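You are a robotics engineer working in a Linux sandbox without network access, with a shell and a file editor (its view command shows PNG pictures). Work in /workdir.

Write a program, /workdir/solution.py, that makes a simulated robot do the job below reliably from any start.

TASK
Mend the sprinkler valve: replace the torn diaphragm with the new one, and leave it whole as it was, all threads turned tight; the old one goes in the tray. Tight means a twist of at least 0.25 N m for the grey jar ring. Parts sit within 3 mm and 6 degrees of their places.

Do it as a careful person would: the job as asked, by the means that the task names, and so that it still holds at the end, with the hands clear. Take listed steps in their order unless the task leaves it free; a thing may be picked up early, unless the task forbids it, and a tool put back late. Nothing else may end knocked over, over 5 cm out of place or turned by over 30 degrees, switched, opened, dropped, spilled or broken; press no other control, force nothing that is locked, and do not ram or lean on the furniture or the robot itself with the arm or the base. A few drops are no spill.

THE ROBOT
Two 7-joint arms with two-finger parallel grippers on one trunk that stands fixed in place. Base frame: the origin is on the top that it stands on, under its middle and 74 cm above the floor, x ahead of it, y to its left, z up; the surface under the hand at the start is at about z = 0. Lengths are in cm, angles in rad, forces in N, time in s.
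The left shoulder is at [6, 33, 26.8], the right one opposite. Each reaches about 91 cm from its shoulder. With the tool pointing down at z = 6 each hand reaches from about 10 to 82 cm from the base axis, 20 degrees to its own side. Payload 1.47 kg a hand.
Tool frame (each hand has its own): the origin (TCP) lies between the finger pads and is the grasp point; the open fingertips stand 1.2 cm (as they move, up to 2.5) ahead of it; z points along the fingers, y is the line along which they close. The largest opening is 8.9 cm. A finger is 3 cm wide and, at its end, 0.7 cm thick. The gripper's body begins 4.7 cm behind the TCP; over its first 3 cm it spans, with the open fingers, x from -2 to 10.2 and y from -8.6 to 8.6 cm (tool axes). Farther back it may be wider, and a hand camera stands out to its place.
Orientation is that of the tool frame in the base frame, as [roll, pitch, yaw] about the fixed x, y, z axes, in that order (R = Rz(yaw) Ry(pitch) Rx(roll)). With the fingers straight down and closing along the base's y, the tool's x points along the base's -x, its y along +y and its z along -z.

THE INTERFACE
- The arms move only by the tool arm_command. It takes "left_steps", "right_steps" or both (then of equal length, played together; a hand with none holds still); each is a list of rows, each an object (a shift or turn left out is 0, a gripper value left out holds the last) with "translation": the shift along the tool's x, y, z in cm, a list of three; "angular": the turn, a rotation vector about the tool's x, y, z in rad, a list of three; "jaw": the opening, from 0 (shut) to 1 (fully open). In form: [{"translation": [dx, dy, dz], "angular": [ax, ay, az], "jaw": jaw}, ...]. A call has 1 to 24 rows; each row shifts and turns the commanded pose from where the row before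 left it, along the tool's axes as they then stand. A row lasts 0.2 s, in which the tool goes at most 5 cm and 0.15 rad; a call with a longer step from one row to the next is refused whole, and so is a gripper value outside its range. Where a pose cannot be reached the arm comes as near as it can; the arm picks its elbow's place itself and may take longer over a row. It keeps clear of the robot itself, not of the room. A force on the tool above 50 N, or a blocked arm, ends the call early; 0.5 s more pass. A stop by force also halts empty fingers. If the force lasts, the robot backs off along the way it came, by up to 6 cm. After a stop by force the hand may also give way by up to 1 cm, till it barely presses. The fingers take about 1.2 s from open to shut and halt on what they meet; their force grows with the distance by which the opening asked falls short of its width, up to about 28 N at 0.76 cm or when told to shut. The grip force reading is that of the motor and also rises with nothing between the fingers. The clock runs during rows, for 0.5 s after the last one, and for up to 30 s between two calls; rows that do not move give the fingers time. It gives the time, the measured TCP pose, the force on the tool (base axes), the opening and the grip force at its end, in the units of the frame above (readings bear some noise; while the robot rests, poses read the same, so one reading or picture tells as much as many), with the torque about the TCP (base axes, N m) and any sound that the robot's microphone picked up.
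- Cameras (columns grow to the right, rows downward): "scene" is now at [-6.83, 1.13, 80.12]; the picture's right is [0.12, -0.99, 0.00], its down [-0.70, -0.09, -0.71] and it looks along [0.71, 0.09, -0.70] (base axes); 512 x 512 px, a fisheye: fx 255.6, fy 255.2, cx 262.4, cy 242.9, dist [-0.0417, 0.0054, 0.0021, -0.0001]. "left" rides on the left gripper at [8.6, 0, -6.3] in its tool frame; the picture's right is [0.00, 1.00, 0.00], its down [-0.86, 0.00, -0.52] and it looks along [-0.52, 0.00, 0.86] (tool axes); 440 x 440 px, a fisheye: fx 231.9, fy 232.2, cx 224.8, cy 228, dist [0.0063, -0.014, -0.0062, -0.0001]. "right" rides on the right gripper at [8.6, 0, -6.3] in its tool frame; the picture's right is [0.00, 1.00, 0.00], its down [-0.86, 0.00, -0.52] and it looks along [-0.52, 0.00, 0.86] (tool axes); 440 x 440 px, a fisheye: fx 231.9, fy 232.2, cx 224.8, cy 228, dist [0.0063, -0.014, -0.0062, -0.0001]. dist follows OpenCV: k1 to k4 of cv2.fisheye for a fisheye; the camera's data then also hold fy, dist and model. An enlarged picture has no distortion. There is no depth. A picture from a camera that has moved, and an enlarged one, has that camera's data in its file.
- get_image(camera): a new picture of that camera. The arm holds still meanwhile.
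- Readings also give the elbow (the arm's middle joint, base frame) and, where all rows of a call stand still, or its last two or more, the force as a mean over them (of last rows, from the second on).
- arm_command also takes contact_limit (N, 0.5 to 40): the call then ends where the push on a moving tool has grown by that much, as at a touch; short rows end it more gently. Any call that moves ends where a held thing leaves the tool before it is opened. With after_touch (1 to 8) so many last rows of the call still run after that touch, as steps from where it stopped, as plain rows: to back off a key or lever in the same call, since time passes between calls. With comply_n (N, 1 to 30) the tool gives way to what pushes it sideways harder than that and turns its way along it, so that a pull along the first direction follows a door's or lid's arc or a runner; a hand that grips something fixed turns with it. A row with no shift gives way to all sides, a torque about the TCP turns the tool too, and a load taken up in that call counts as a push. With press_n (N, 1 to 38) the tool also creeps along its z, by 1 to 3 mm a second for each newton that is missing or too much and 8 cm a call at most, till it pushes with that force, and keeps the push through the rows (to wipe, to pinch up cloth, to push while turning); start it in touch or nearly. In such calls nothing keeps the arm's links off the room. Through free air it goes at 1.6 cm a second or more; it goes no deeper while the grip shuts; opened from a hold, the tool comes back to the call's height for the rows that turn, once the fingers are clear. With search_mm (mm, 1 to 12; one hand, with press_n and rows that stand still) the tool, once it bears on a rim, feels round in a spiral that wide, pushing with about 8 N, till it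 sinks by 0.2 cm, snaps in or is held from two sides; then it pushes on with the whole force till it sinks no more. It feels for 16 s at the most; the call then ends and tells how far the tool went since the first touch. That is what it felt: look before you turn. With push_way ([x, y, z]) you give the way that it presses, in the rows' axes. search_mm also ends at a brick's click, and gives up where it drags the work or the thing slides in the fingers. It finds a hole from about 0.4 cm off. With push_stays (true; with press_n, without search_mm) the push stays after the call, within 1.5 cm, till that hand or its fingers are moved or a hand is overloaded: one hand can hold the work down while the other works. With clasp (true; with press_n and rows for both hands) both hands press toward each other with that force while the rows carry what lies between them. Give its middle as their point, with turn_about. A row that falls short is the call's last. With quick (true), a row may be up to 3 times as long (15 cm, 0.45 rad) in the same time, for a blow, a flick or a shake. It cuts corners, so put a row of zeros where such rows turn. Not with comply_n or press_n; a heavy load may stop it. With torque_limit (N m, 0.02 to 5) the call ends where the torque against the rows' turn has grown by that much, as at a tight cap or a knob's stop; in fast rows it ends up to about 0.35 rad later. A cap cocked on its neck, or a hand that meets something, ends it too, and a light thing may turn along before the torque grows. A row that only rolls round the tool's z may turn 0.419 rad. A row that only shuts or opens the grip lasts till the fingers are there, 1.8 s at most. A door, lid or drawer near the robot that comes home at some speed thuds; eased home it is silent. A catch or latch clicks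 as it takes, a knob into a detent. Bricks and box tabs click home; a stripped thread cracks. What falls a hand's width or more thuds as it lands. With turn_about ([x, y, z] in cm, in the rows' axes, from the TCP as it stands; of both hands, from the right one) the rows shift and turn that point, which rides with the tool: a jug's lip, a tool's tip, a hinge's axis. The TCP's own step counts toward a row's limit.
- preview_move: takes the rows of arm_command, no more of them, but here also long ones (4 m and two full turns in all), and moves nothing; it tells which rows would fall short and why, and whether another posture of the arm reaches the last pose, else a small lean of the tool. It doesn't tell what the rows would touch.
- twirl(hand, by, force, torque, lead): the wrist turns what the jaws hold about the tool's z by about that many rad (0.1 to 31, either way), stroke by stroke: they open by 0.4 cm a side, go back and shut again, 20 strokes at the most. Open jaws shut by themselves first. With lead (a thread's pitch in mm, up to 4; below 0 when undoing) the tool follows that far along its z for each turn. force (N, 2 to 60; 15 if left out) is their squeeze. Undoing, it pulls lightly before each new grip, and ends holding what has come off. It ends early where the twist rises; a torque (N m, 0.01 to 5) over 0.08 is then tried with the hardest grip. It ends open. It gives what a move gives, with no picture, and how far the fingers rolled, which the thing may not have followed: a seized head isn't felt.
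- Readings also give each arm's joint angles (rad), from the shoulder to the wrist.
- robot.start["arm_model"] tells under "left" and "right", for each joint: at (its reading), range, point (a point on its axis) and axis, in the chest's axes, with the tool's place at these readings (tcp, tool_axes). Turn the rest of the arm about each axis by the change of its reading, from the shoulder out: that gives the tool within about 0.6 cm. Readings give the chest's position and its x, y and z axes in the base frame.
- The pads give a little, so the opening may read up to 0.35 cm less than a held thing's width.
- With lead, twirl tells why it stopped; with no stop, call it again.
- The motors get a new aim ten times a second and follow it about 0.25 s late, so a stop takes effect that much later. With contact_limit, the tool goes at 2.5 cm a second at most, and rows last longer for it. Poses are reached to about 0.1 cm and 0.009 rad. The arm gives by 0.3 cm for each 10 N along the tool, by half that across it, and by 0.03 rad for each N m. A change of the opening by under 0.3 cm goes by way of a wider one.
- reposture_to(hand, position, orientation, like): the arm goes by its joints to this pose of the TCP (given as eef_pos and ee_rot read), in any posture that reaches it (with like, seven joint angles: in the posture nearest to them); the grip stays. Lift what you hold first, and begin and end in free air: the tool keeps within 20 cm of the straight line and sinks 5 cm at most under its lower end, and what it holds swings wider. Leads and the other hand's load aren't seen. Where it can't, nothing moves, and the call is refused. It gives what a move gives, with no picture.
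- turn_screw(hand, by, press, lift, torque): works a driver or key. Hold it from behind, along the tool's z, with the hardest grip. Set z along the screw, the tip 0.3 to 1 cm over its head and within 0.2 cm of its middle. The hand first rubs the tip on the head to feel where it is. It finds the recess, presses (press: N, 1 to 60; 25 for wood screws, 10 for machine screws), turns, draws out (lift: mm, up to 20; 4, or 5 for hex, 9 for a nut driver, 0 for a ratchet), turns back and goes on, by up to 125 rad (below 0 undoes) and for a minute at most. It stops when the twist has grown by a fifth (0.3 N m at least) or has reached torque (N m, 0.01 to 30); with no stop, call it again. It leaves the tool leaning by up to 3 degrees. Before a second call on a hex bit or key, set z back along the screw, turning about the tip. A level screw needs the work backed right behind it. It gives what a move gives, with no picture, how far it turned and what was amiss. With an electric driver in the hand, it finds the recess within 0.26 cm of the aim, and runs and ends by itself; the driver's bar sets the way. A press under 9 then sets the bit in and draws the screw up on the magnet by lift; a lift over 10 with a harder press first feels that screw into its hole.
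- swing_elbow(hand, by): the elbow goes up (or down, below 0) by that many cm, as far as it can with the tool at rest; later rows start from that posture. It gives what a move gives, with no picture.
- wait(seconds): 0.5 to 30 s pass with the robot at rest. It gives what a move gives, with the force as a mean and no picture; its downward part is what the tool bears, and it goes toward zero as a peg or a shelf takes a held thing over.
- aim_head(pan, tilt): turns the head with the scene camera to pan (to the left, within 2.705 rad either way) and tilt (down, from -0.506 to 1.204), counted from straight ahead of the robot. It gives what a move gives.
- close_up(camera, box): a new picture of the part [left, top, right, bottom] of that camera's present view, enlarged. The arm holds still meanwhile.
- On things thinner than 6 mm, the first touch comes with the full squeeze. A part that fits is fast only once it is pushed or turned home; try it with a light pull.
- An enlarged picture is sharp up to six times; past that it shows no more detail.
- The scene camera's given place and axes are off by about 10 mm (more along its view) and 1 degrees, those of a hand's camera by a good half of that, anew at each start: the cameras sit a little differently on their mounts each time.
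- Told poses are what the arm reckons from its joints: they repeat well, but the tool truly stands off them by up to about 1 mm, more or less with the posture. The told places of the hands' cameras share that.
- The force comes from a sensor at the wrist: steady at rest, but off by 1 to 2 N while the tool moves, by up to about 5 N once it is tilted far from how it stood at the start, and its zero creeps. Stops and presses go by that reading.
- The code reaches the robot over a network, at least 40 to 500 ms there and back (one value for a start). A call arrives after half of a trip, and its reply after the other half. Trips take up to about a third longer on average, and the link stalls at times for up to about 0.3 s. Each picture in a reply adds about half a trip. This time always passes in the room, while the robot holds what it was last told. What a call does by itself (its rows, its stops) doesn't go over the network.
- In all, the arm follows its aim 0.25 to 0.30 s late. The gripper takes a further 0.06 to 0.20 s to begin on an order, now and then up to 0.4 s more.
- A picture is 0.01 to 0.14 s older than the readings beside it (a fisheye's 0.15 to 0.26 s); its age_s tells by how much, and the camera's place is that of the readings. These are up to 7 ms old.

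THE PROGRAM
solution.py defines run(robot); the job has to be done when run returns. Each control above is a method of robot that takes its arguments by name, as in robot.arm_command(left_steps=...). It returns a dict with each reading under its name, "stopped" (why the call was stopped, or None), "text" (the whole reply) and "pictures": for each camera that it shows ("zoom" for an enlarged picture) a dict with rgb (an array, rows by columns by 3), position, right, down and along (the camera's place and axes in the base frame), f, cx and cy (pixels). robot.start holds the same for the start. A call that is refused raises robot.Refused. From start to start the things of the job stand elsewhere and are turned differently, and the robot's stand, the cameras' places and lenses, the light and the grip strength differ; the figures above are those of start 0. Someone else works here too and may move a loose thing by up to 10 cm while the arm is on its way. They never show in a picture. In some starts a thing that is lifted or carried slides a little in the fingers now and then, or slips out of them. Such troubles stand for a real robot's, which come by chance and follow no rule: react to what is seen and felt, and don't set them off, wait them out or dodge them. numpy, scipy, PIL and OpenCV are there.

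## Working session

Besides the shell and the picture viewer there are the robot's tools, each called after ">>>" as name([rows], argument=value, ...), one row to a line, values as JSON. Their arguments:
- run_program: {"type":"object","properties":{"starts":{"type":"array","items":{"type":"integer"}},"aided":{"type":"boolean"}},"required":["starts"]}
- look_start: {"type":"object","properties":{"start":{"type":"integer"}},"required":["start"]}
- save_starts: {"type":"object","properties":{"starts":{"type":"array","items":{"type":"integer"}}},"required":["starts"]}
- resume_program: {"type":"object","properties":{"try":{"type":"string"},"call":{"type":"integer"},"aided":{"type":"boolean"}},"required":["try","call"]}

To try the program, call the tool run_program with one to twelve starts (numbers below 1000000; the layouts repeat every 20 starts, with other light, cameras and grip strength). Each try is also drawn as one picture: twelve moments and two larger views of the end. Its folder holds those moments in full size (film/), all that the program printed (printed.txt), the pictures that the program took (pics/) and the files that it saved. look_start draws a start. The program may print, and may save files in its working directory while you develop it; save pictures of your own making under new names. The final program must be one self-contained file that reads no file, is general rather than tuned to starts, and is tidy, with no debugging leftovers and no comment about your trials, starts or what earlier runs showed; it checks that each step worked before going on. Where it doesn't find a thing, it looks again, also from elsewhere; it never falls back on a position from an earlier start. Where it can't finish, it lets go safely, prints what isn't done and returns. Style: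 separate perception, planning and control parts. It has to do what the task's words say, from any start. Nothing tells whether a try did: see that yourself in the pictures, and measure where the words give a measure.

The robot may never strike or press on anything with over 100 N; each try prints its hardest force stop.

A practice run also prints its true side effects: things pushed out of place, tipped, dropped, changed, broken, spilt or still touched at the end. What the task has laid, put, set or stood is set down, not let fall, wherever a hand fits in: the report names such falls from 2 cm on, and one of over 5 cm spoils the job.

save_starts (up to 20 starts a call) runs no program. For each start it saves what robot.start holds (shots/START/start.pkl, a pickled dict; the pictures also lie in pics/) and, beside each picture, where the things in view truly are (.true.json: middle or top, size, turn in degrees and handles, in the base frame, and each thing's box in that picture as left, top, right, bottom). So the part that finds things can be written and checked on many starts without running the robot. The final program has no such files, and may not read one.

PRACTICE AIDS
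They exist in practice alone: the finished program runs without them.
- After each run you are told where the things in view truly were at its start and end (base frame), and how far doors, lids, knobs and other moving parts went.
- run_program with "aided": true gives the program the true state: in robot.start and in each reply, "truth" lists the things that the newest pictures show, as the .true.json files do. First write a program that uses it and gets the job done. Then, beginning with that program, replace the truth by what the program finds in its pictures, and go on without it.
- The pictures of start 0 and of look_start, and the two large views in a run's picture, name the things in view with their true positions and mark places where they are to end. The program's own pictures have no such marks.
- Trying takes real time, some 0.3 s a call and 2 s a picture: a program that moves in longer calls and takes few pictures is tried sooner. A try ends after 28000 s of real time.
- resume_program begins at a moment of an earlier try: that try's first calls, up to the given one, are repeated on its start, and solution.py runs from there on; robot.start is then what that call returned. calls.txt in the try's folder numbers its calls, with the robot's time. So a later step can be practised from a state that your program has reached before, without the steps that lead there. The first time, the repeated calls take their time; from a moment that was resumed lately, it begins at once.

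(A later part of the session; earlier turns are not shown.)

```bash
cd /workdir; cat src/a_models.py src/b_perception.py
```

```text
"""Replaces the torn diaphragm of a jar-top sprinkler valve.

The ring is unscrewed; ring, bonnet and spring are put on the mat; the torn diaphragm goes into
the tray; the new one, the spring, the bonnet and the ring go back in, and the ring is tightened.
Lengths are in cm and angles in rad. A pose is a 4 x 4 matrix, in the base frame unless noted.
"""
from collections import Counter, namedtuple
from functools import partial

import cv2
import numpy as np
from scipy import ndimage
from scipy.optimize import least_squares
from scipy.spatial.transform import Rotation


class Trouble(Exception):
    """A step did not work out."""


# ======================================================================================
# Geometry
# ======================================================================================

def frame(position=(0, 0, 0), axes=np.eye(3)):
    pose = np.eye(4)
    pose[:3, :3], pose[:3, 3] = axes, position
    return pose


def turn(x=0.0, y=0.0, z=0.0):
    """The rotation that has the given rotation vector."""
    return cv2.Rodrigues(np.array([x, y, z], float))[0]


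def angle_between(a, b):
    return np.arctan2(np.linalg.norm(np.cross(a, b)), np.dot(a, b))


def tipping(a, b):
    """The least rotation that takes the direction a to the direction b."""
    pivot = np.cross(a, b)
    return turn(*pivot / max(np.linalg.norm(pivot), 1e-9) * angle_between(a, b))


def inverse(pose):
    return frame(-pose[:3, :3].T @ pose[:3, 3], pose[:3, :3].T)


def transform(pose, points):
    return np.asarray(points) @ pose[:3, :3].T + pose[:3, 3]


def shifted(pose, x=0.0, y=0.0, z=0.0):
    return frame(pose[:3, 3] + [x, y, z], pose[:3, :3])


def at_height(pose, z):
    return shifted(pose, z=z - pose[2, 3])


def wrap(angle):
    return (angle + np.pi) % (2 * np.pi) - np.pi


def downward(heading, tilt=0.0):
    """Tool axes with the fingers pointing down and the camera on the side of `heading`; a tilt raises the camera."""
    return turn(z=heading) @ np.diag([1.0, -1.0, -1.0]) @ turn(y=tilt)


def heading_of(pose):
    return np.arctan2(pose[0, 1], -pose[1, 1])


def is_tilted(tool):
    return abs(tool[2, 0]) > 0.3


def lean_of(pose):
    """The angle between a pose's z axis and the upright."""
    return np.arccos(np.clip(pose[2, 2], -1, 1))


def apart(a, b):
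    """The level distance between two poses."""
    return np.hypot(*(a[:2, 3] - b[:2, 3]))


def middle_of(shape, pose):
    return transform(pose, [0, 0, shape.height / 2])


def bottom_of(shape, pose):
    return transform(pose, shape.hull)[:, 2].min()


def are_alike(shape, a, b, distance):
    """Whether two poses put a shape at the same place, within a distance, and point it the same way."""
    return np.linalg.norm(middle_of(shape, a) - middle_of(shape, b)) < distance and angle_between(a[:3, 2], b[:3, 2]) < 0.25


def resting(shape, axes, point):
    """The pose of a shape that has the given axes and lies on a surface, with its middle over a point of it."""
    pose = frame(axes=axes)
    return shifted(pose, *(point - np.r_[middle_of(shape, pose)[:2], bottom_of(shape, pose)]))


def lattice(*axes):
    return np.stack(np.meshgrid(*axes, indexing='ij'), -1)


# ======================================================================================
# Models of the parts and of the hand
# ======================================================================================

class Lathe:
    """A body of revolution about z, given by its (radius, z) profile.

    `rims` are the corners of the profile that show as edges; `walls` are the pieces
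    (radius, z, radius, z) of the profile whose silhouettes show.
    """
    CELL = 0.02
    SPACING = 0.2

    def __init__(self, profile, rims, walls):
        self.profile, self.walls = np.array(profile, float), walls
        self.radius, self.height = self.profile.max(0)
        section = np.zeros((int(self.height / self.CELL) + 12, int(self.radius / self.CELL) + 16), np.uint8)
        corners = np.round(self.profile / self.CELL + 5).astype(np.int32)
        corners[self.profile[:, 0] == 0, 0] = 0
        self.section = cv2.erode(cv2.fillPoly(section, [corners], 1), np.ones((5, 5), np.uint8)) > 0
        self.rims, self.rim_tangents = self.circles(self.profile[rims], self.SPACING)
        self.hull = self.circles(self.profile, 0.5)[0]

    @staticmethod
    def circles(corners, spacing):
        points, tangents = [], []
        for radius, z in corners[corners[:, 0] > 0]:
            a = np.linspace(0, 2 * np.pi, max(24, int(2 * np.pi * radius / spacing)), endpoint=False)
            points.append(np.c_[radius * np.cos(a), radius * np.sin(a), 0 * a + z])
            tangents.append(np.c_[-np.sin(a), np.cos(a), 0 * a])
        return np.vstack(points), np.vstack(tangents)

    def contains(self, points):
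        row = np.clip(points[..., 2] / self.CELL + 5.5, 0, self.section.shape[0] - 1)
        column = np.minimum(np.hypot(points[..., 0], points[..., 1]) / self.CELL + 5.5, self.section.shape[1] - 1)
        return self.section[row.astype(int), column.astype(int)]

    def edges(self, eye):
        """Points and tangents of the lines that can show as edges from `eye`."""
        points, tangents = [self.rims], [self.rim_tangents]
        for r0, z0, r1, z1 in self.walls:
            slope = (r1 - r0) / (z1 - z0)
            cosine = (r0 + slope * (eye[2] - z0)) / max(np.hypot(eye[0], eye[1]), 1e-6)
            if abs(cosine) > 0.8:
                continue
            z = np.arange(z0 + self.SPACING / 2, z1, self.SPACING)
            radius = r0 + slope * (z - z0)
            for a in np.arctan2(eye[1], eye[0]) + np.arccos(cosine) * np.array([1, -1]):
                points.append(np.c_[radius * np.cos(a), radius * np.sin(a), z])
                tangents.append(np.tile([slope * np.cos(a), slope * np.sin(a), 1], (len(z), 1)))
        return np.vstack(points), np.vstack(tangents)


class Coil:
    """A right-handed coil spring with closed ends, standing on z = 0."""

    def __init__(self, radius, wire, height, turns):
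        self.wire, self.radius, self.height = wire, radius + wire, height
        t = np.linspace(0, turns, 25 * turns)
        end, closed = 1.12 * wire, 3.75 * wire
        z = np.interp(t, [0, 1, turns - 1, turns], [end, closed, height - closed, height - end])
        self.line = np.c_[radius * np.cos(2 * np.pi * t), radius * np.sin(2 * np.pi * t), z]
        self.tangents = np.gradient(self.line, axis=0)
        self.tangents /= np.linalg.norm(self.tangents, axis=1, keepdims=True)
        self.profile = np.array([[self.radius, 0], [self.radius, height]])
        self.hull = Lathe.circles(self.profile, 0.5)[0]

    def contains(self, points):
        return np.zeros(points.shape[:-1], bool)

    def edges(self, eye):
        across = np.cross(self.tangents, eye - self.line)
        across *= self.wire / np.linalg.norm(across, axis=1, keepdims=True)
        points = np.vstack([self.line + across, self.line - across])
        rays = (eye - points) / np.linalg.norm(eye - points, axis=1, keepdims=True)
        offsets = self.line - points[:, None]
        ahead = np.einsum('ijk,ik->ij', offsets, rays)
        behind_wire = (ahead > 0.25) & ((offsets ** 2).sum(2) - ahead ** 2 < (1.5 * self.wire) ** 2)
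        seen = ~behind_wire.any(1)
        return points[seen], np.vstack([self.tangents, self.tangents])[seen]


class Plate:
    """The top of a box that stands on z = 0."""

    def __init__(self, length, width, height):
        corners = np.array([[-1, -1], [1, -1], [1, 1], [-1, 1], [-1, -1]]) * [length / 2, width / 2]
        sides = [np.linspace(a, b, int(np.hypot(*(b - a)) / 0.4))[2:-2] for a, b in zip(corners, corners[1:])]
        self.points = np.pad(np.vstack(sides), ((0, 0), (0, 1)), constant_values=height)
        self.tangents = np.pad(np.vstack([np.gradient(side, axis=0) for side in sides]), ((0, 0), (0, 1)))

    def contains(self, points):
        return np.zeros(points.shape[:-1], bool)

    def edges(self, eye):
        return self.points, self.tangents


class Stack:
    """Shapes on a common axis, each with the height of its foot."""

    def __init__(self, layers):
        self.layers = layers
        self.height = max(foot + shape.height for shape, foot in layers)

    def contains(self, points):
        return np.any([shape.contains(points - [0, 0, foot]) for shape, foot in self.layers], axis=0)

    def edges(self, eye):
        found = [(shape.edges(eye - [0, 0, foot]), foot) for shape, foot in self.layers if isinstance(shape, Lathe)]
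        return np.vstack([e[0] + [0, 0, foot] for e, foot in found]), np.vstack([e[1] for e, _ in found])


class Fingers:
    """The hand at a given opening, in the tool frame."""

    def __init__(self, gap):
        self.gap = gap
        self.tip = np.interp(gap, [0, 2.5, 5.8, 7.5, 8.9], [2.45, 2.4, 2.0, 1.65, 1.2])

    def contains(self, points):
        out, back = np.abs(points[..., 1]) - self.gap / 2, self.tip - points[..., 2]
        thickness = np.where(back > 1, 1.6 + np.clip(1.8 * (back - 3.5), 0, 3.6), 0.85)
        return (np.abs(points[..., 0]) < 1.56) & (out > -0.06) & (out < thickness) & (back > -0.1)

    def underside(self):
        """Points on the fingers, their links, the palm, the camera and the wrist."""
        half, flare = self.gap / 2, np.linspace(0, 2.1, 6)
        pieces = [lattice(np.linspace(-1.5, 1.5, 5), [half, half + 0.7], [self.tip]),
                  lattice(np.linspace(-1.5, 1.5, 5), [half + 1.2], [self.tip - 1]),
                  *[np.c_[0 * flare + x, half + 1.3 + 1.8 * flare, self.tip - 3.8 - flare] for x in (-0.8, 0.8)],
                  lattice([-2.2, 0, 2.2], np.linspace(0, 5.2, 5), [-4.7]),
                  lattice(np.linspace(6, 10.4, 4), [0, 2.2], [-4.7]),
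                  lattice([-5.8, -4], [0, 2], [-7.5]),
                  lattice([-5.5, 0, 5.5], [0, 5.5], [-13, -21, -29])]
        side = np.vstack([piece.reshape(-1, 3) for piece in pieces])
        return np.vstack([side, side * [1, -1, 1]])


RING_SHAPE = Lathe([(2.55, 0), (2.85, 0), (2.85, 1.85), (2.715, 2), (1.93, 2), (1.875, 1.93), (1.82, 1.76),
                    (2.55, 1.76)], rims=[0, 3, 4, 5, 6], walls=[(2.92, 0.1, 2.92, 1.8)])
BONNET_SHAPE = Lathe([(0, 2.6), (1.4, 2.6), (1.55, 0), (2.05, 0), (2.05, 0.64), (2.42, 0.64), (2.42, 1), (1.81, 1.03),
                      (1.655, 2.8), (1.4, 3.05), (1.2, 3.05), (1.2, 5.5), (1.05, 5.7), (0, 5.7)],
                     rims=[2, 3, 5, 6, 7, 8, 11, 12], walls=[(1.81, 1.03, 1.655, 2.8), (1.2, 4.1, 1.2, 5.5)])
SPRING_SHAPE = Coil(radius=0.758, wire=0.08, height=2.2, turns=6)
DIAPHRAGM_SHAPE = Lathe([(0, 0), (1.1, 0), (1.1, 0.88), (2.06, 0.9), (2.06, 1.15), (1.85, 1.15), (1.78, 1.3),
                         (1.7, 1.15), (1.37, 1.15), (1.37, 1.4), (0.6, 1.4), (0.6, 3.07), (0.455, 3.2), (0, 3.2)],
                        rims=[1, 3, 4, 9, 10, 11, 12], walls=[(0.6, 1.4, 0.6, 3.07), (1.1, 0, 1.1, 0.88)])
BODY_SHAPE = Lathe([(0, 0), (1.5, 0), (1.5, 6), (2.4, 6.9), (2.4, 8.9), (2.36, 8.96), (2.215, 8.96), (2.14, 8.8),
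                    (2.14, 8.03), (1.75, 8.03), (1.75, 6.5), (0, 6.5)],
                   rims=[5, 6, 7, 8], walls=[(2.4, 7.5, 2.4, 8.8)])

# seat: height of the foot in the valve; entry: how much higher it first meets its guide;
# grip: height of the TCP over the foot; width: the opening that holds it; squeeze: the opening asked for;
# belt: between which heights it is taken, at its widest, when it has toppled;
# rests: the leans at which it can lie on a table.
Part = namedtuple('Part', 'name shape seat entry grip width squeeze belt rests')
RING = Part('jar ring', RING_SHAPE, 8.45, 1.1, 2.5, 5.8, 0.0, (0.5, 1.4), (0, np.pi / 2, np.pi))
BONNET = Part('bonnet', BONNET_SHAPE, 8.35, 0.65, 5.55, 2.44, 0.0, (0.8, 0.85), (0, 1.83, np.pi))
SPRING = Part('spring', SPRING_SHAPE, 8.5, 1.8, 3.1, 1.68, 1.3, (0.35, 1.85), (0, np.pi / 2))
TORN = Part('torn diaphragm', DIAPHRAGM_SHAPE, 7.1, 1.0, 4.45, 1.2, 0.0, (1.0, 1.05), (0, 0.75, 2.22))
NEW = TORN._replace(name='new diaphragm')

RING_HOME = 7.7             # height of the ring's foot when it is screwed down
PITCH = 0.25
BOARD = (26.0, 8.6, 1.6)    # length, width and height of the valve's board
PIPES = (25.0, 4.8, 6.6)    # the room that the pipes take up on it
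TRAY = (11.0, 9.0, 2.4)
TRAY_FLOOR = 0.4

MAX_GAP = 8.9
TILTS = (-0.53, 0.96)       # how far the hand may tilt at the table, with its camera down and up
WRIST = 25.0                # how far behind the TCP the wrist lies
SHOULDERS = {'left': np.array([6.0, 33.0]), 'right': np.array([6.0, -33.0])}
MAST = [(-1.0, (9.0, 9.0, 5.0)), (1.7, (11.4, 5.0, 11.0)), (-1.0, (6.0, 5.4, 45.0))]    # boxes: middle x and size
NOMINAL_MOUNT = frame([8.6, 0, -6.3], turn(y=-0.5439) @ turn(z=np.pi / 2))


# ======================================================================================
# Perception
# ======================================================================================

EDGE_CONTRAST = 0.04    # the gradient of log colour at which an edge counts half
PROPPED = 0.3           # a typical lean of a part that has come to lie on an edge
SEEN = {RING: 0.5, BONNET: 0.5, SPRING: 0.47, TORN: 0.45, NEW: 0.45}     # the least support for a sighting

Sighting = namedtuple('Sighting', 'pose support')


def camera_pose(picture):
    return frame(picture['position'], np.c_[picture['right'], picture['down'], picture['along']])


def direction_bins(normals, count):
    return np.round(np.arctan2(normals[:, 1], normals[:, 0]) * count / np.pi).astype(int) % count


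class View:
    """An enlarged (pinhole) picture with its camera's pose and, for a hand camera, the hand's."""

    def __init__(self, picture, camera, tool=None, gap=MAX_GAP):
        self.rgb, self.f = picture['rgb'], picture['f']
        self.centre = np.array([picture['cx'], picture['cy']])
        self.camera, self.tool = camera, tool
        self.screens = [] if tool is None else [(Fingers(gap), tool)]
        colour = cv2.GaussianBlur(np.log(self.rgb.astype(np.float32) + 14), (0, 0), 1.1)
        grey = colour.mean(2, keepdims=True)
        colour = grey + 2.5 * (colour - grey)
        self.gradients = [cv2.Sobel(colour, cv2.CV_32F, dx, 1 - dx, scale=1 / 8) for dx in (1, 0)]
        self.oriented = None

    def reduced(self, factor):
        """The same view with fewer pixels."""
        rgb = cv2.resize(self.rgb, None, fx=factor, fy=factor, interpolation=cv2.INTER_AREA)
        cx, cy = (self.centre + 0.5) * factor - 0.5
        view = View({'rgb': rgb, 'f': self.f * factor, 'cx': cx, 'cy': cy}, self.camera)
        view.screens = self.screens
        return view

    def project(self, points, camera=None):
        local = transform(inverse(self.camera if camera is None else camera), points)
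        return self.centre + self.f * local[..., :2] / np.maximum(local[..., 2:], 1e-3)

    def shows(self, pixels):
        return ((pixels > 4) & (pixels < np.array(self.rgb.shape[1::-1]) - 5)).all(-1)

    def scale(self, point):
< truncated lines 339-377 >
...type(np.float32)
        gx, gy = (cv2.remap(g, probes, None, cv2.INTER_LINEAR) for g in self.gradients)
        strength = self.edge_strength(gx, gy, normals[:, 0, None, None], normals[:, 1, None, None])
        before, here, after = strength[:, :-2], strength[:, 1:-1], strength[:, 2:]
        weight = ((here >= before) & (here > after)) * here / (here + EDGE_CONTRAST)
        best = np.arange(len(pixels)), (weight * np.exp(-0.5 * (steps[1:-1] / reach) ** 2)).argmax(1)
        bend = np.minimum(before[best] - 2 * here[best] + after[best], -1e-9)
        return steps[1:-1][best[1]] + 0.5 * np.clip(0.5 * (before[best] - after[best]) / bend, -0.5, 0.5), weight[best]

    def support(self, shape, pose, screens=()):
        """The share of a placed shape's visible edges that the picture bears out; all directions count alike."""
        _, pixels, normals = self.outline(shape, pose, screens)
        if len(pixels) < 20:
            return 0.0
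        offsets, weights = self.nearest_edges(pixels, normals, 1.0)
        found = np.minimum(1, weights / 0.3) * (np.abs(offsets) < 1.2)
        bins = direction_bins(normals, 4)
        return float(np.mean(np.bincount(bins, found, 4) / np.maximum(8, np.bincount(bins, minlength=4))))

    def best_shift(self, pixels, normals, reach):
        """The shift of an outline, within `reach` pixels, that covers the most edges; and how well."""
        margin = 200
        if self.oriented is None:
            self.oriented = []
            for a in np.arange(8, dtype=np.float32) * np.float32(np.pi / 8):
                strength = self.edge_strength(*self.gradients, np.cos(a), np.sin(a))
                strength = cv2.dilate(strength / (strength + EDGE_CONTRAST), np.ones((3, 3), np.uint8))
                self.oriented.append(np.pad(strength, margin))
        reach = 2 * int(min(reach, margin) / 2)
        votes = np.zeros((reach + 1, reach + 1), np.float32)
        for (u, v), k in zip(np.round(pixels).astype(int) + margin, direction_bins(normals, 8)):
            votes += self.oriented[k][v - reach:v + reach + 1:2, u - reach:u + reach + 1:2]
        row, column = np.unravel_index(votes.argmax(), votes.shape)
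        return 2 * np.array([column, row]) - reach, votes.max() / max(len(pixels), 40)

    def colours(self, points):
        """Masks of mat, wood, red and blue at a grid of points, and of those that are in the picture."""
        pixels = self.project(points).astype(np.float32)
        rgb = cv2.remap(cv2.GaussianBlur(self.rgb, (0, 0), 0.8), pixels, None, cv2.INTER_LINEAR)
        red, green, blue = np.moveaxis(np.log(rgb.astype(np.float32) + 6), -1, 0)
        shown = self.shows(pixels)
        over_red, over_blue = green - red, green - blue
        greenish = shown & (np.minimum(over_red, over_blue) > 0.07)
        tint = [np.median(c[greenish]) if greenish.sum() > 50 else 0.2 for c in (over_red, over_blue)]
        redder, bluer = tint[0] - over_red, tint[1] - over_blue
        return {'shown': shown,
                'mat': shown & (redder < 0.55 * tint[0]) & (bluer < 0.65 * tint[1]),
                'wood': shown & (redder > 0.2) & (redder < 0.6) & (bluer < 0.02),
                'red': shown & (redder > 0.42) & (bluer > 0.02),
                'blue': shown & (bluer > 0.45) & (redder < 0.1)}


def fit_edges(shape, views, place, spread, values=None, reaches=(5, 3, 2, 1.5), screens=()):
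    """Adjusts some values till a shape's edges lie on those of the views.

    place(values, view) gives the poses of the camera and of the shape; `spread` is how far
    each value is expected to be from zero.
    """
    values = np.zeros(len(spread)) if values is None else values
    for reach in reaches:
        matches = []
        for view in views:
            camera, pose = place(values, view)
            points, pixels, normals = view.outline(shape, pose, screens, camera)
            if len(points):
                offsets, weights = view.nearest_edges(pixels, normals, reach)
                matches.append((view, points, pixels + offsets[:, None] * normals, weights[:, None] * normals))

        def misfit(trial):
            errors = [trial / spread * 0.25]
            for view, points, targets, normals in matches:
                camera, pose = place(trial, view)
                errors.append(((view.project(transform(pose, points), camera) - targets) * normals).sum(1))
            return np.concatenate(errors)

        values = least_squares(misfit, values, x_scale=spread, loss='cauchy', f_scale=reach / 4, max_nfev=12).x
    return values


def slide_onto(view, shape, pose, reach, screens=()):
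    """A pose moved level by up to `reach` to where its outline covers the most edges; and how well."""
    points, pixels, normals = view.outline(shape, pose, screens)
    if len(points) < 20:
        return pose, 0.0
    middle = transform(pose, points.mean(0))
    shift, votes = view.best_shift(pixels, normals, reach * view.scale(middle))
    ray = view.camera[:3, :3] @ np.r_[(view.project(middle) + shift - view.centre) / view.f, 1]
    eye = view.camera[:3, 3]
    return shifted(pose, *(eye + ray * (middle[2] - eye[2]) / ray[2] - middle)), votes


LEVEL = np.array([0.5, 0.5, 1e-4, 1e-5, 1e-5, 1.0])     # spreads for a thing that stands on a known surface
FREE = np.array([0.5, 0.5, 0.5, 0.15, 0.15, 1.0])


def refine(view, shape, pose, spread=LEVEL, screens=(), reaches=(5, 3, 2, 1.5), axes=np.eye(3)):
    """The pose near the given one that fits the view best.

    `spread` is how far it may shift along the three `axes`, tip about its own x and y, and spin about its own z.
    """
    spin = 1.0 if isinstance(shape, (Coil, Plate)) else 0.0
    spread = np.array(spread, float)

    def place(values, _):
        turned = pose[:3, :3] @ turn(*values[3:5]) @ turn(z=spin * values[5])
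        return view.camera, frame(pose[:3, 3] + axes @ values[:3], turned)

    found = place(fit_edges(shape, [view], place, spread, None, reaches, screens), view)[1]
    return Sighting(found, view.support(shape, found, screens))


def locate(view, shape, guesses, reach, spread=LEVEL, screens=(), spins=8):
    """Looks for a shape within `reach` of any of the guessed poses."""
    if isinstance(shape, Coil):
        guesses = [guess @ frame(axes=turn(z=a)) for guess in guesses for a in np.arange(spins) * 2 * np.pi / spins]
    tries = sorted((slide_onto(view, shape, guess, reach, screens) for guess in guesses), key=lambda t: -t[1])
    sightings = []
    for pose, _ in tries[:3]:
        pose = slide_onto(view, shape, pose, 0.4, screens)[0]
        sightings.append(refine(view, shape, pose, spread, screens))
    return max(sightings, key=lambda sighting: sighting.support)


def locate_tumbled(view, part, point, reach, screens):
    """Looks within `reach` of a point on a surface for a part; gives a sighting for each way it can lie.

    A pose in which the part would not be at rest on that surface counts for less.
    """
    shape = part.shape
    coarse = view.reduced(min(1.0, 45 / (np.hypot(shape.radius, shape.height / 2) * view.scale(point))))
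    for lean in (PROPPED, *part.rests):
        guesses = [resting(shape, turn(z=yaw) @ turn(y=lean), point)
                   for yaw in np.arange(0, 2 * np.pi, 0.26 / max(np.sin(lean), 0.04))]
        spread = [0.5, 0.5, 1e-4, 0.15 * np.sin(lean) + 1e-5, 0.15 if lean == PROPPED else 1e-5, 1.0]
        rough = locate(coarse, shape, guesses, reach, spread, screens, spins=2).pose
        pose, support = locate(view, shape, [rough], 0.4, FREE, screens)
        height = bottom_of(shape, pose) - point[2]
        if abs(height) < 0.45 and min(abs(lean_of(pose) - rest) for rest in part.rests) < 0.1:
            yield Sighting(pose, support)
        elif height > -0.6:
            yield Sighting(pose, support - 0.12 - 0.06 * abs(height))


def agreeing(shape, first, second):
    """The best sighting of the second view that one of the first view bears out, or None."""
    pairs = [(a.support + b.support, b) for a in first for b in second if are_alike(shape, a.pose, b.pose, 1.2)]
    return max(pairs, key=lambda pair: pair[0])[1] if pairs else None


def grounded(view, shape, pose, floor):
    """A sighted pose slid along the line of sight onto a surface, where it is close to lying on that."""
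    ray = middle_of(shape, pose) - view.camera[:3, 3]
    drop = floor - bottom_of(shape, pose)
    if abs(drop) > 0.45:
        return pose
    pose = shifted(pose, *ray * drop / ray[2])
    return frame([*middle_of(shape, pose)[:2], floor]) if lean_of(pose) < 0.1 else pose


def track_held(view, shape, expected, screens):
    """Finds a held shape, which may have slid along the fingers or been pushed askew."""
    axes = view.tool[:3, :3]
    slides = [shifted(expected, *axes[:, 2] * depth) for depth in np.arange(-1.0, 1.5, 0.05)]
    outlines = [view.outline(shape, pose, screens)[1:] for pose in slides]
    slid = slides[np.argmax([view.best_shift(*outline, 2)[1] for outline in outlines])]
    slid = refine(view, shape, slid, [1e-4, 0.1, 0.5, 1e-5, 1e-5, 1], screens, axes=axes)
    middle = frame([0, 0, shape.height / 2])
    tipped = [slid.pose @ middle @ frame(axes=turn(*slid.pose[:3, :3].T @ axes[:, 1] * a)) @ inverse(middle)
              for a in (0, -0.15, 0.15, -0.3, 0.3)]
    askew = locate(view, shape, tipped, 1.0, FREE, screens, spins=1)
    return askew if askew.support > slid.support + 0.05 else slid


class Calibration:
    """Finds a hand camera's mount and the valve's axis together, from views of the valve."""
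    SPREAD = np.array([0.7, 0.7, 0.7, 0.012, 0.012, 0.012, 2.0, 2.0])

    def __init__(self, shape, guess):
        self.shape, self.guess = shape, guess
        self.values = np.zeros(8)
        self.views, self.anchors = [], []

    def mount(self, values=None):
        values = self.values if values is None else values
        return NOMINAL_MOUNT @ frame(values[:3], turn(*values[3:6]))

    def valve(self, values=None):
        return shifted(self.guess, *(self.values if values is None else values)[6:])

    def place(self, values, view):
        return view.tool @ self.mount(values), self.valve(values)

    def add(self, view, reach):
        """Takes in a view in which the valve may be up to `reach` off its expected place."""
        view.camera = self.place(self.values, view)[0]
        tries = [slide_onto(view, self.shape, shifted(self.valve(), z=z), reach) for z in (-1, 0, 1)]
        pose = slide_onto(view, self.shape, max(tries, key=lambda t: t[1])[0], 0.5)[0]
        pose = refine(view, self.shape, pose, [0.5, 0.5, 1, 0.02, 0.02, 1], reaches=(6, 4, 3, 2)).pose
        if view.support(self.shape, pose) < 0.4:
            return False
        points = view.outline(self.shape, pose)[0][::10]
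        self.views.append(view)
        self.anchors.append((points, view.project(transform(pose, points))))

        def misfit(values):
            errors = [values / self.SPREAD]
            for seen, (local, pixels) in zip(self.views, self.anchors):
                camera, valve = self.place(values, seen)
                errors.append(0.3 * (seen.project(transform(valve, local), camera) - pixels).ravel())
            return np.concatenate(errors)

        self.values = least_squares(misfit, self.values, x_scale=self.SPREAD).x
        return True

    def finish(self):
        """Fits all views at once and gives the support of each."""
        self.values = fit_edges(self.shape, self.views, self.place, self.SPREAD, self.values, (4, 3, 2, 1.5))
        for view in self.views:
            view.camera = self.place(self.values, view)[0]
        return [view.support(self.shape, self.valve()) for view in self.views]


def inside_box(points, pose, size, margin=0.0):
    """Which points lie over a level rectangle."""
    local = np.abs((points[..., :2] - pose[:2, 3]) @ pose[:2, :2])
    return (local[..., 0] < size[0] / 2 + margin) & (local[..., 1] < size[1] / 2 + margin)


def find_rectangle(points, filled, edged, size):
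    """The pose of the rectangle that best fits a top-down grid of evidence, and a score up to 1.

    `filled` is 1 where the thing's colour shows, -1 where it doesn't and 0 where that is unknown;
    `edged` is the same for the colour that is wanted just inside the rectangle's border.
    """
    cell = points[1, 0, 0] - points[0, 0, 0]
    half = int((np.hypot(*size[:2]) / 2 + 1.5) / cell)
    patch = lattice(*[np.arange(-half, half + 1) * cell] * 2)

    def best_at(angle):
        pose = frame(axes=turn(z=angle))
        core, body, around = (inside_box(patch, pose, size, m).astype(np.float32) for m in (-1.2, 0, 1.2))
        layers = [(filled, body), (edged, body - core), (-filled, around - body)]
        scores = sum(cv2.filter2D(image.astype(np.float32), -1, kernel / kernel.sum(), borderType=cv2.BORDER_CONSTANT)
                     for image, kernel in layers) / 3
        peak = np.unravel_index(scores.argmax(), scores.shape)
        return float(scores[peak]), angle, points[peak][:2]

    _, angle, _ = max((best_at(a) for a in np.radians(np.arange(0, 180, 6))), key=lambda t: t[0])
    score, angle, middle = max((best_at(angle + a) for a in np.radians(np.arange(-4, 5))), key=lambda t: t[0])
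    return Sighting(frame([*middle, 0], turn(z=angle)), score)


def find_board(view, points):
    colours = view.colours(points + [0, 0, BOARD[2]])
    shown = colours['shown']
    return find_rectangle(points, shown - 2.0 * colours['mat'], 2.0 * colours['wood'] - shown, BOARD)


def find_tray(view, points, hidden=False):
    colours = view.colours(points + [0, 0, TRAY[2] / 2])
    red = (2.0 * colours['red'] - colours['shown']) * ~np.asarray(hidden)
    return find_rectangle(points, red, red, TRAY)


def patch_around(pose, half, cell):
    """A top-down grid of points on the mat."""
    steps = np.arange(-half, half + cell / 2, cell)
    return lattice(pose[0, 3] + steps, pose[1, 3] + steps, [0.0])[:, :, 0]


def is_recognised(view, part, sighting):
    """Whether a sighting is good enough; a diaphragm that shows its plate and stem must have their colour too."""
    if sighting.support < SEEN[part]:
        return False
    if part not in (NEW, TORN) or transform(inverse(sighting.pose), view.camera[:3, 3])[2] < 3:
        return True
    points = transform(sighting.pose, Lathe.circles(np.array([[1.0, 1.4], [0.3, 3.2], [0.5, 2.3]]), 0.2)[0])
    pixels = view.project(points)[None].astype(np.float32)
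    red, _, blue = cv2.remap(view.rgb, pixels, None, cv2.INTER_LINEAR)[0].T + 6.0
    return (np.mean(blue > 1.35 * red) > 0.3) == (part is NEW)


def blobs(points, mask, smallest, largest):
    """The middles of a top-down mask's patches whose areas lie within the given bounds."""
    area = (points[1, 0, 0] - points[0, 0, 0]) ** 2
    labels, count = ndimage.label(mask, np.ones((3, 3)))
    patches = (points[labels == k] for k in range(1, count + 1))
    return [frame(patch.mean(0)) for patch in patches if smallest <= len(patch) * area <= largest]
```

```bash
cd /workdir; sed -n 44,95p src/b_perception.py; cat src/c_planning.py
```

```text
        return self.centre + self.f * local[..., :2] / np.maximum(local[..., 2:], 1e-3)

    def shows(self, pixels):
        return ((pixels > 4) & (pixels < np.array(self.rgb.shape[1::-1]) - 5)).all(-1)

    def scale(self, point):
        """Pixels per cm at a point."""
        return self.f / transform(inverse(self.camera), point)[2]

    def outline(self, shape, pose, screens=(), camera=None):
        """The visible edge points of a placed shape, with their pixels and normals."""
        camera = self.camera if camera is None else camera
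        eye = camera[:3, 3]
        points, tangents = shape.edges(transform(inverse(pose), eye))
        placed = transform(pose, points)
        pixels = self.project(placed, camera)
        rays = (eye - placed) / np.linalg.norm(eye - placed, axis=1, keepdims=True)
        steps = np.r_[np.arange(0.06, 1, 0.08), np.arange(1, 8, 0.15)]
        path = placed[:, None] + rays[:, None] * steps[:, None]
        seen = self.shows(pixels)
        for screen, where in [(shape, pose), *screens, *self.screens]:
            seen &= ~screen.contains(transform(inverse(where), path)).any(1)
        along = self.project(transform(pose, points + 0.01 * tangents), camera) - pixels
        along /= np.linalg.norm(along, axis=1, keepdims=True) + 1e-9
        return points[seen], pixels[seen], np.c_[-along[:, 1], along[:, 0]][seen]

    def screened(self, points, screens=()):
        """Which points the fingers, or what they hold, hide."""
        rays = points - self.camera[:3, 3]
        rays = rays / np.linalg.norm(rays, axis=-1, keepdims=True)
        hidden = np.zeros(points.shape[:-1], bool)
        for distance in np.arange(6, 16, 0.25):
            for screen, where in [*screens, *self.screens]:
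                hidden |= screen.contains(transform(inverse(where), self.camera[:3, 3] + distance * rays))
        return ndimage.binary_dilation(hidden, iterations=3)

    @staticmethod
    def edge_strength(gx, gy, nx, ny):
        across = np.linalg.norm(gx * nx + gy * ny, axis=-1)
        return np.maximum(0, across - np.linalg.norm(gy * nx - gx * ny, axis=-1))

    def nearest_edges(self, pixels, normals, reach):
        """For each pixel, how far along its normal the likeliest edge lies, and that edge's weight."""
        steps = np.arange(-np.ceil(1.5 * reach) - 1, np.ceil(1.5 * reach) + 1.1, 0.5)
        probes = (pixels[:, None] + steps[:, None] * normals[:, None]).astype(np.float32)
        gx, gy = (cv2.remap(g, probes, None, cv2.INTER_LINEAR) for g in self.gradients)
        strength = self.edge_strength(gx, gy, normals[:, 0, None, None], normals[:, 1, None, None])
        before, here, after = strength[:, :-2], strength[:, 1:-1], strength[:, 2:]
        weight = ((here >= before) & (here > after)) * here / (here + EDGE_CONTRAST)
        best = np.arange(len(pixels)), (weight * np.exp(-0.5 * (steps[1:-1] / reach) ** 2)).argmax(1)
        bend = np.minimum(before[best] - 2 * here[best] + after[best], -1e-9)
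        return steps[1:-1][best[1]] + 0.5 * np.clip(0.5 * (before[best] - after[best]) / bend, -0.5, 0.5), weight[best]
# ======================================================================================
# Planning
# ======================================================================================

class Obstacles:
    """Distances to what stands on the table, from a grid of heights."""

    def __init__(self, table, heights):
        self.table, self.heights = table, heights
        self.levels = np.unique(heights[heights > 0])
        self.distances = np.stack([cv2.distanceTransform((heights < level).astype(np.uint8), cv2.DIST_L2, 5)
                                   for level in self.levels], -1) * table.CELL - table.CELL / 2

    def room(self, points):
        """The distance from each point to the nearest obstacle."""
        above = np.maximum(0, points[..., 2:] - self.levels)
        return np.hypot(np.maximum(0, self.distances[self.table.cells(points)]), above).min(-1)

    def hide(self, points, eye):
        """Which points on the mat lie under or behind an obstacle for a camera at `eye`."""
        hidden = np.zeros(points.shape[:-1], bool)
        for z in np.arange(0.1, min(self.levels[-1], eye[2]), 0.5):
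            hidden |= self.heights[self.table.cells(points + (eye - points) * z / eye[2])] > z
        return hidden


class Table:
    """What is known of the table: the valve's board, the tray, the loose parts and other things."""
    CELL = 0.5
    POINTS = lattice(np.arange(-4, 66, CELL), np.arange(-48, 48, CELL), [0.0])[:, :, 0]
    CLUTTER_HEIGHT = 4.5
    CARD_SLOPE, CARD_HEIGHT = 2.1, 28.0

    def __init__(self):
        self.board = self.tray = None
        self.inside = [TORN, SPRING, BONNET, RING]
        self.ring_foot = RING_HOME
        self.loose = {}     # the poses of parts that lie about
        self.lost = {}      # the last known places of parts that have to be looked for
        self.clutter = np.zeros(self.POINTS.shape[:2])
        self.bare = np.zeros(self.POINTS.shape[:2], bool)

    def cells(self, points):
        index = np.round((points[..., :2] - self.POINTS[0, 0, :2]) / self.CELL).astype(int)
        return tuple(np.clip(index[..., k], 0, self.POINTS.shape[k] - 1) for k in (0, 1))

    def distance_from(self, xy):
        return np.linalg.norm(self.POINTS[..., :2] - xy, axis=-1)

    def foot_of(self, part):
        """The height of a part's foot while it is in the valve."""
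        return self.ring_foot if part is RING else part.seat

    def stack(self, without=None):
        """The valve's body with the parts that are in it."""
        return Stack([(BODY_SHAPE, 0)] + [(part.shape, self.foot_of(part)) for part in self.inside if part is not without])

    def put_inside(self, part):
        self.lost.pop(part, None)
        self.inside.append(part)
        if part is RING:
            self.ring_foot = RING.seat

    def put_loose(self, part, pose):
        self.lost.pop(part, None)
        self.loose[part] = pose

    def place_of(self, part):
        if part not in self.loose:
            raise Trouble(f'the {part.name} is not at hand')
        return self.loose[part]

    def lose(self, part, last_seen):
        self.loose.pop(part, None)
        self.inside = [other for other in self.inside if other is not part]
        self.lost[part] = frame([*last_seen[:2, 3], 0])

    def in_tray(self, point):
        return self.tray is not None and bool(inside_box(point, self.tray, TRAY))

    def on_valve(self, pose):
        return apart(pose, self.board) < 5 and pose[2, 3] > 5

    def is_taken(self, point):
        """Whether a known loose part lies at a point."""
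        return any(np.linalg.norm(middle_of(part.shape, pose) - point) < 1.5 for part, pose in self.loose.items())

    def floor(self, point):
        """The height of the level surface under a point."""
        return BOARD[2] if inside_box(point, self.board, BOARD) else TRAY_FLOOR * self.in_tray(point)

    def obstacles(self, without=None, clutter=True):
        heights = self.clutter * clutter

        def put(mask, height):
            heights[mask] = np.maximum(heights[mask], height)

        for x, size in MAST:
            put(inside_box(self.POINTS, frame([x, 0, 0]), size), size[2])
        for shoulder in SHOULDERS.values():
            put(self.distance_from(shoulder) < 9, 32)
        put(inside_box(self.POINTS, self.board, BOARD), BOARD[2])
        put(inside_box(self.POINTS, self.board, PIPES), PIPES[2])
        from_valve = self.distance_from(self.board[:2, 3])
        for shape, foot in self.stack(without).layers:
            for radius, z in shape.profile:
                put(from_valve < radius, foot + z)
        if self.tray is not None:
            put(inside_box(self.POINTS, self.tray, TRAY) & ~inside_box(self.POINTS, self.tray, TRAY, -0.6), TRAY[2])
        for part, pose in self.loose.items():
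            if part is not without:
                hull = transform(pose, part.shape.hull)
                corners = cv2.convexHull(np.stack(self.cells(hull)[::-1], 1).astype(np.int32))
                put(cv2.fillConvexPoly(np.zeros(heights.shape, np.uint8), corners, 1) > 0, round(hull[:, 2].max(), 1))
        return Obstacles(self, heights)

    def unexplained(self, view, points, colours, margin, clutter=True):
        """Which points on the mat show neither the mat nor something known."""
        known = self.obstacles(clutter=clutter).hide(points, view.camera[:3, 3])
        if self.tray is not None:
            known |= inside_box(points, self.tray, TRAY)
        cell = points[1, 0, 0] - points[0, 0, 0]
        return colours['shown'] & ~colours['mat'] & (ndimage.distance_transform_edt(~known) * cell > margin)

    def hiding_places(self, view, spot):
        """Points near a spot at which a lost part may lie: odd patches of a view, then the board and the tray."""
        points = patch_around(spot, 16, 0.2)
        odd = self.unexplained(view, points, view.colours(points), 0.5) & ~view.screened(points)
        places = [blob[:3, 3] for blob in blobs(points, ndimage.binary_closing(odd, iterations=2), 0.4, 70)]
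        known = list(transform(self.board, lattice([-9, -3, 3, 9], [-4, 4], [BOARD[2]]).reshape(-1, 3)))
        if self.tray is not None:
            known.append(transform(self.tray, [0, 0, TRAY_FLOOR]))
        known = [point for point in known if apart(frame(point), spot) < 14]
        return [point for some in (places, known) for point in sorted(some, key=lambda p: apart(frame(p), spot))[:5]]

    def survey(self, view):
        """Notes the bare mat and takes all else that the head camera shows for an obstacle."""
        colours = view.colours(self.POINTS)
        self.bare = colours['mat']
        robot = (self.POINTS[..., 0] < 15) & (np.abs(self.POINTS[..., 1]) < 6.5)
        for shoulder in SHOULDERS.values():
            robot |= self.distance_from(shoulder) < 14
        other = self.unexplained(view, self.POINTS, colours, 1.3, clutter=False) & ~robot
        other = ndimage.binary_opening(other, np.ones((2, 2)))
        self.clutter = other * self.CLUTTER_HEIGHT
        beyond = self.POINTS[..., 0] > self.board[0, 3] + 2
        labels, count = ndimage.label(ndimage.binary_opening(other & beyond, np.ones((9, 9))))
        for label in range(1, count + 1):
            self.add_card(labels == label)

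    def add_card(self, silhouette):
        """Takes a large silhouette that runs out of the far side of the map for a card leaning back."""
        if not silhouette[-6:].any():
            return
        corners = cv2.convexHull(np.argwhere(silhouette)[:, ::-1].astype(np.int32))
        card = cv2.fillConvexPoly(np.zeros(silhouette.shape, np.uint8), corners, 1) > 0
        heights = np.minimum(self.CARD_HEIGHT, np.ceil(1 + self.CARD_SLOPE * self.CELL * np.cumsum(card, 0))) * card
        self.clutter = np.maximum(self.clutter, ndimage.maximum_filter(heights, (1, 5)))

    def on_card(self, pose):
        return self.clutter[self.cells(pose[:3, 3])] > self.CLUTTER_HEIGHT

    def parking_spots(self, part, side):
        """Bare places for a part, the best first: roomy, near the valve and easy to reach."""
        room = self.obstacles(without=part).room(self.POINTS)
        room = np.minimum(room, ndimage.distance_transform_edt(self.bare) * self.CELL + 1) - part.shape.radius
        reach = self.distance_from(SHOULDERS[side])
        cost = (0.25 * self.distance_from(self.board[:2, 3]) - np.minimum(room, 5.0)
                + 0.6 * np.maximum(0, 28 - reach) + 0.6 * np.maximum(0, 20 - self.distance_from([0, 0])))
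        cost[(room < 1.5) | (self.POINTS[..., 0] < 10)] = np.inf
        while np.isfinite(cost.min()):
            spot = self.POINTS[np.unravel_index(cost.argmin(), cost.shape)]
            cost[self.distance_from(spot[:2]) < 4] = np.inf
            yield frame(spot)


def outward(side, pose):
    """The heading away from an arm's base, at which its wrist is in the middle of its range."""
    x, y = pose[:2, 3] - SHOULDERS[side]
    return np.arctan2(y, x)


def opening_for(part, slanted=False):
    return min(MAX_GAP, (2 * part.shape.radius if slanted else part.width) + 1.6)


def tool_over(place, heading, height):
    return frame(place[:3, 3] + [0, 0, height], downward(heading))


def tool_for(place, heading, shape, grip):
    """The tool pose that stands a held shape on a place, as upright as the hand can tilt it.

    `grip` is the shape's pose in the tool frame.
    """
    slant = np.arctan2(grip[0, 2], -grip[2, 2])
    wanted = turn(z=heading) @ turn(y=slant - np.clip(slant, *TILTS))[:, 2]
    axes = tipping(downward(heading) @ grip[:3, 2], wanted) @ downward(heading)
    return resting(shape, axes @ grip[:3, :3], place[:3, 3]) @ inverse(grip)


def headings_at(side, place):
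    return outward(side, place) + np.linspace(-2.5, 2.5, 21)


def rank_tools(obstacles, side, tools, gap, target, penalties=0.0):
    """The usable tool poses, the best first: the hand has room and its camera sees the target point."""
    hand = Fingers(gap).underside()

    def cost(tool):
        room = obstacles.room(transform(tool, hand)).min()
        sight = obstacles.room(np.linspace(target, (tool @ NOMINAL_MOUNT)[:3, 3], 12)[2:]).min()
        twist = abs(wrap(heading_of(tool) - outward(side, tool)))
        cramped = is_tilted(tool) and np.hypot(*(transform(tool, [0, 0, -WRIST])[:2] - SHOULDERS[side])) < 24
        if room < 0.2 or twist > 2.6 or cramped:
            return np.inf
        return 0.1 * twist ** 2 + 0.1 * twist - min(room, 2.0) - 0.5 * min(sight, 1.5)

    costs = np.array([cost(tool) for tool in tools]) + penalties
    return [tools[k] for k in np.argsort(costs, kind='stable') if np.isfinite(costs[k])]


def has_toppled(pose):
    return lean_of(pose) > 0.35


def slanted_grasps(part, pose):
    """Tool poses that pinch a toppled part by its belt so that tilting the hand stands it up, with their costs."""
    shape, lean = part.shape, lean_of(pose)
    yaws = np.arange(0, 2 * np.pi, 0.3) if lean > 3 else [np.arctan2(pose[1, 2], pose[0, 2])]
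    z, x, depth = lattice(np.linspace(*part.belt, 6), np.linspace(-1.2, 1.2, 13), np.arange(0.25, 1.2, 0.1)).reshape(-1, 3).T

    def clears_floor(part_lean, hand_tilt):
        height = resting(shape, turn(y=part_lean), np.zeros(3))[2, 3] + z * np.cos(part_lean)
        return height - depth * np.cos(hand_tilt) - x * np.sin(hand_tilt) - 1.5 * abs(np.sin(hand_tilt)) > 0.2

    for way, tilt in lattice([1, -1], np.linspace(*TILTS, 9)).reshape(-1, 2):
        slant = way * lean + tilt
        last_tilt = np.clip(slant, *TILTS)
        last_lean = abs(slant - last_tilt)
        hold = np.minimum(depth, 1.5 - np.abs(x)) * clears_floor(lean, tilt) * clears_floor(last_lean, last_tilt)
        k = hold.argmax()
        cost = 5 * max(0, last_lean - 0.2) + abs(tilt) + 0.3 * abs(last_tilt) - 3 * min(hold[k], 0.6)
        for yaw in yaws if hold[k] > 0 else []:
            axes = downward(yaw + np.pi * (way < 0), tilt)
            pinch = [x[k], 0, Fingers(2 * shape.radius).tip - depth[k]]
            yield frame(transform(pose, [0, 0, z[k]]) - axes @ pinch, axes), cost


def plain_grasps(side, part, pose):
    """Tool poses in line with a part that stands about upright, with the fingers closing level; they cost nothing."""
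    for heading in headings_at(side, pose):
        axes = tipping([0, 0, 1], pose[:3, 2]) @ downward(heading)
        if abs(axes[2, 1]) < 0.12:
            yield frame(transform(pose, [0, 0, part.grip]), axes), 0.0


def rank_grasps(obstacles, side, part, pose):
    grasps = list(slanted_grasps(part, pose) if has_toppled(pose) else plain_grasps(side, part, pose))
    return rank_tools(obstacles, side, [tool for tool, _ in grasps], opening_for(part, has_toppled(pose)),
                      transform(pose, [0, 0, part.shape.height]), [cost for _, cost in grasps])


def straightened(tool):
    return frame(tool[:3, 3], downward(heading_of(tool))) if is_tilted(tool) else tool


def between(side, start, target, step, swing, twist=None):
    """Poses along a straight move, turning the way that keeps the wrist in its range.

    `twist` is about how far the wrist is turned from its middle at the start, where that is known.
    """
    first = outward(side, start) + (twist or 0.0)
    first += wrap(heading_of(start) - first)
    sweep = outward(side, target) + wrap(heading_of(target) - outward(side, target)) - first
    if abs(wrap(sweep)) < 0.3:
        sweep = wrap(sweep)
    rest = Rotation.from_matrix(start[:3, :3].T @ turn(z=-sweep) @ target[:3, :3]).as_rotvec()
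    shift = target[:3, 3] - start[:3, 3]
    count = max(1, int(np.ceil(max(np.linalg.norm(shift) / step, (abs(sweep) + np.linalg.norm(rest)) / swing))))
    return [frame(start[:3, 3] + shift * t, turn(z=sweep * t) @ start[:3, :3] @ turn(*rest * t))
            for t in np.arange(1, count + 1) / count]


def plan_route(obstacles, side, start, target, body, detour=False):
    """Waypoints up, across and down, as low as leaves room for `body` (points in the tool frame)."""
    stops = [start, straightened(start), straightened(target), target]
    if detour:
        middle = between(side, stops[1], stops[2], 5, 0.5)
        stops.insert(2, shifted(middle[len(middle) // 2], x=10))
    swept = np.vstack([transform(at_height(pose, 0), body) for a, b in zip(stops, stops[1:])
                       for pose in [a, *between(side, a, b, 1.5, 0.2)]])
    height = max(start[2, 3], target[2, 3], 6.5 - swept[:, 2].min())
    while height < 40 and obstacles.room(swept + [0, 0, height]).min() < 1.6:
        height += 0.5
    return [at_height(stop, height) for stop in stops] + [target]
```

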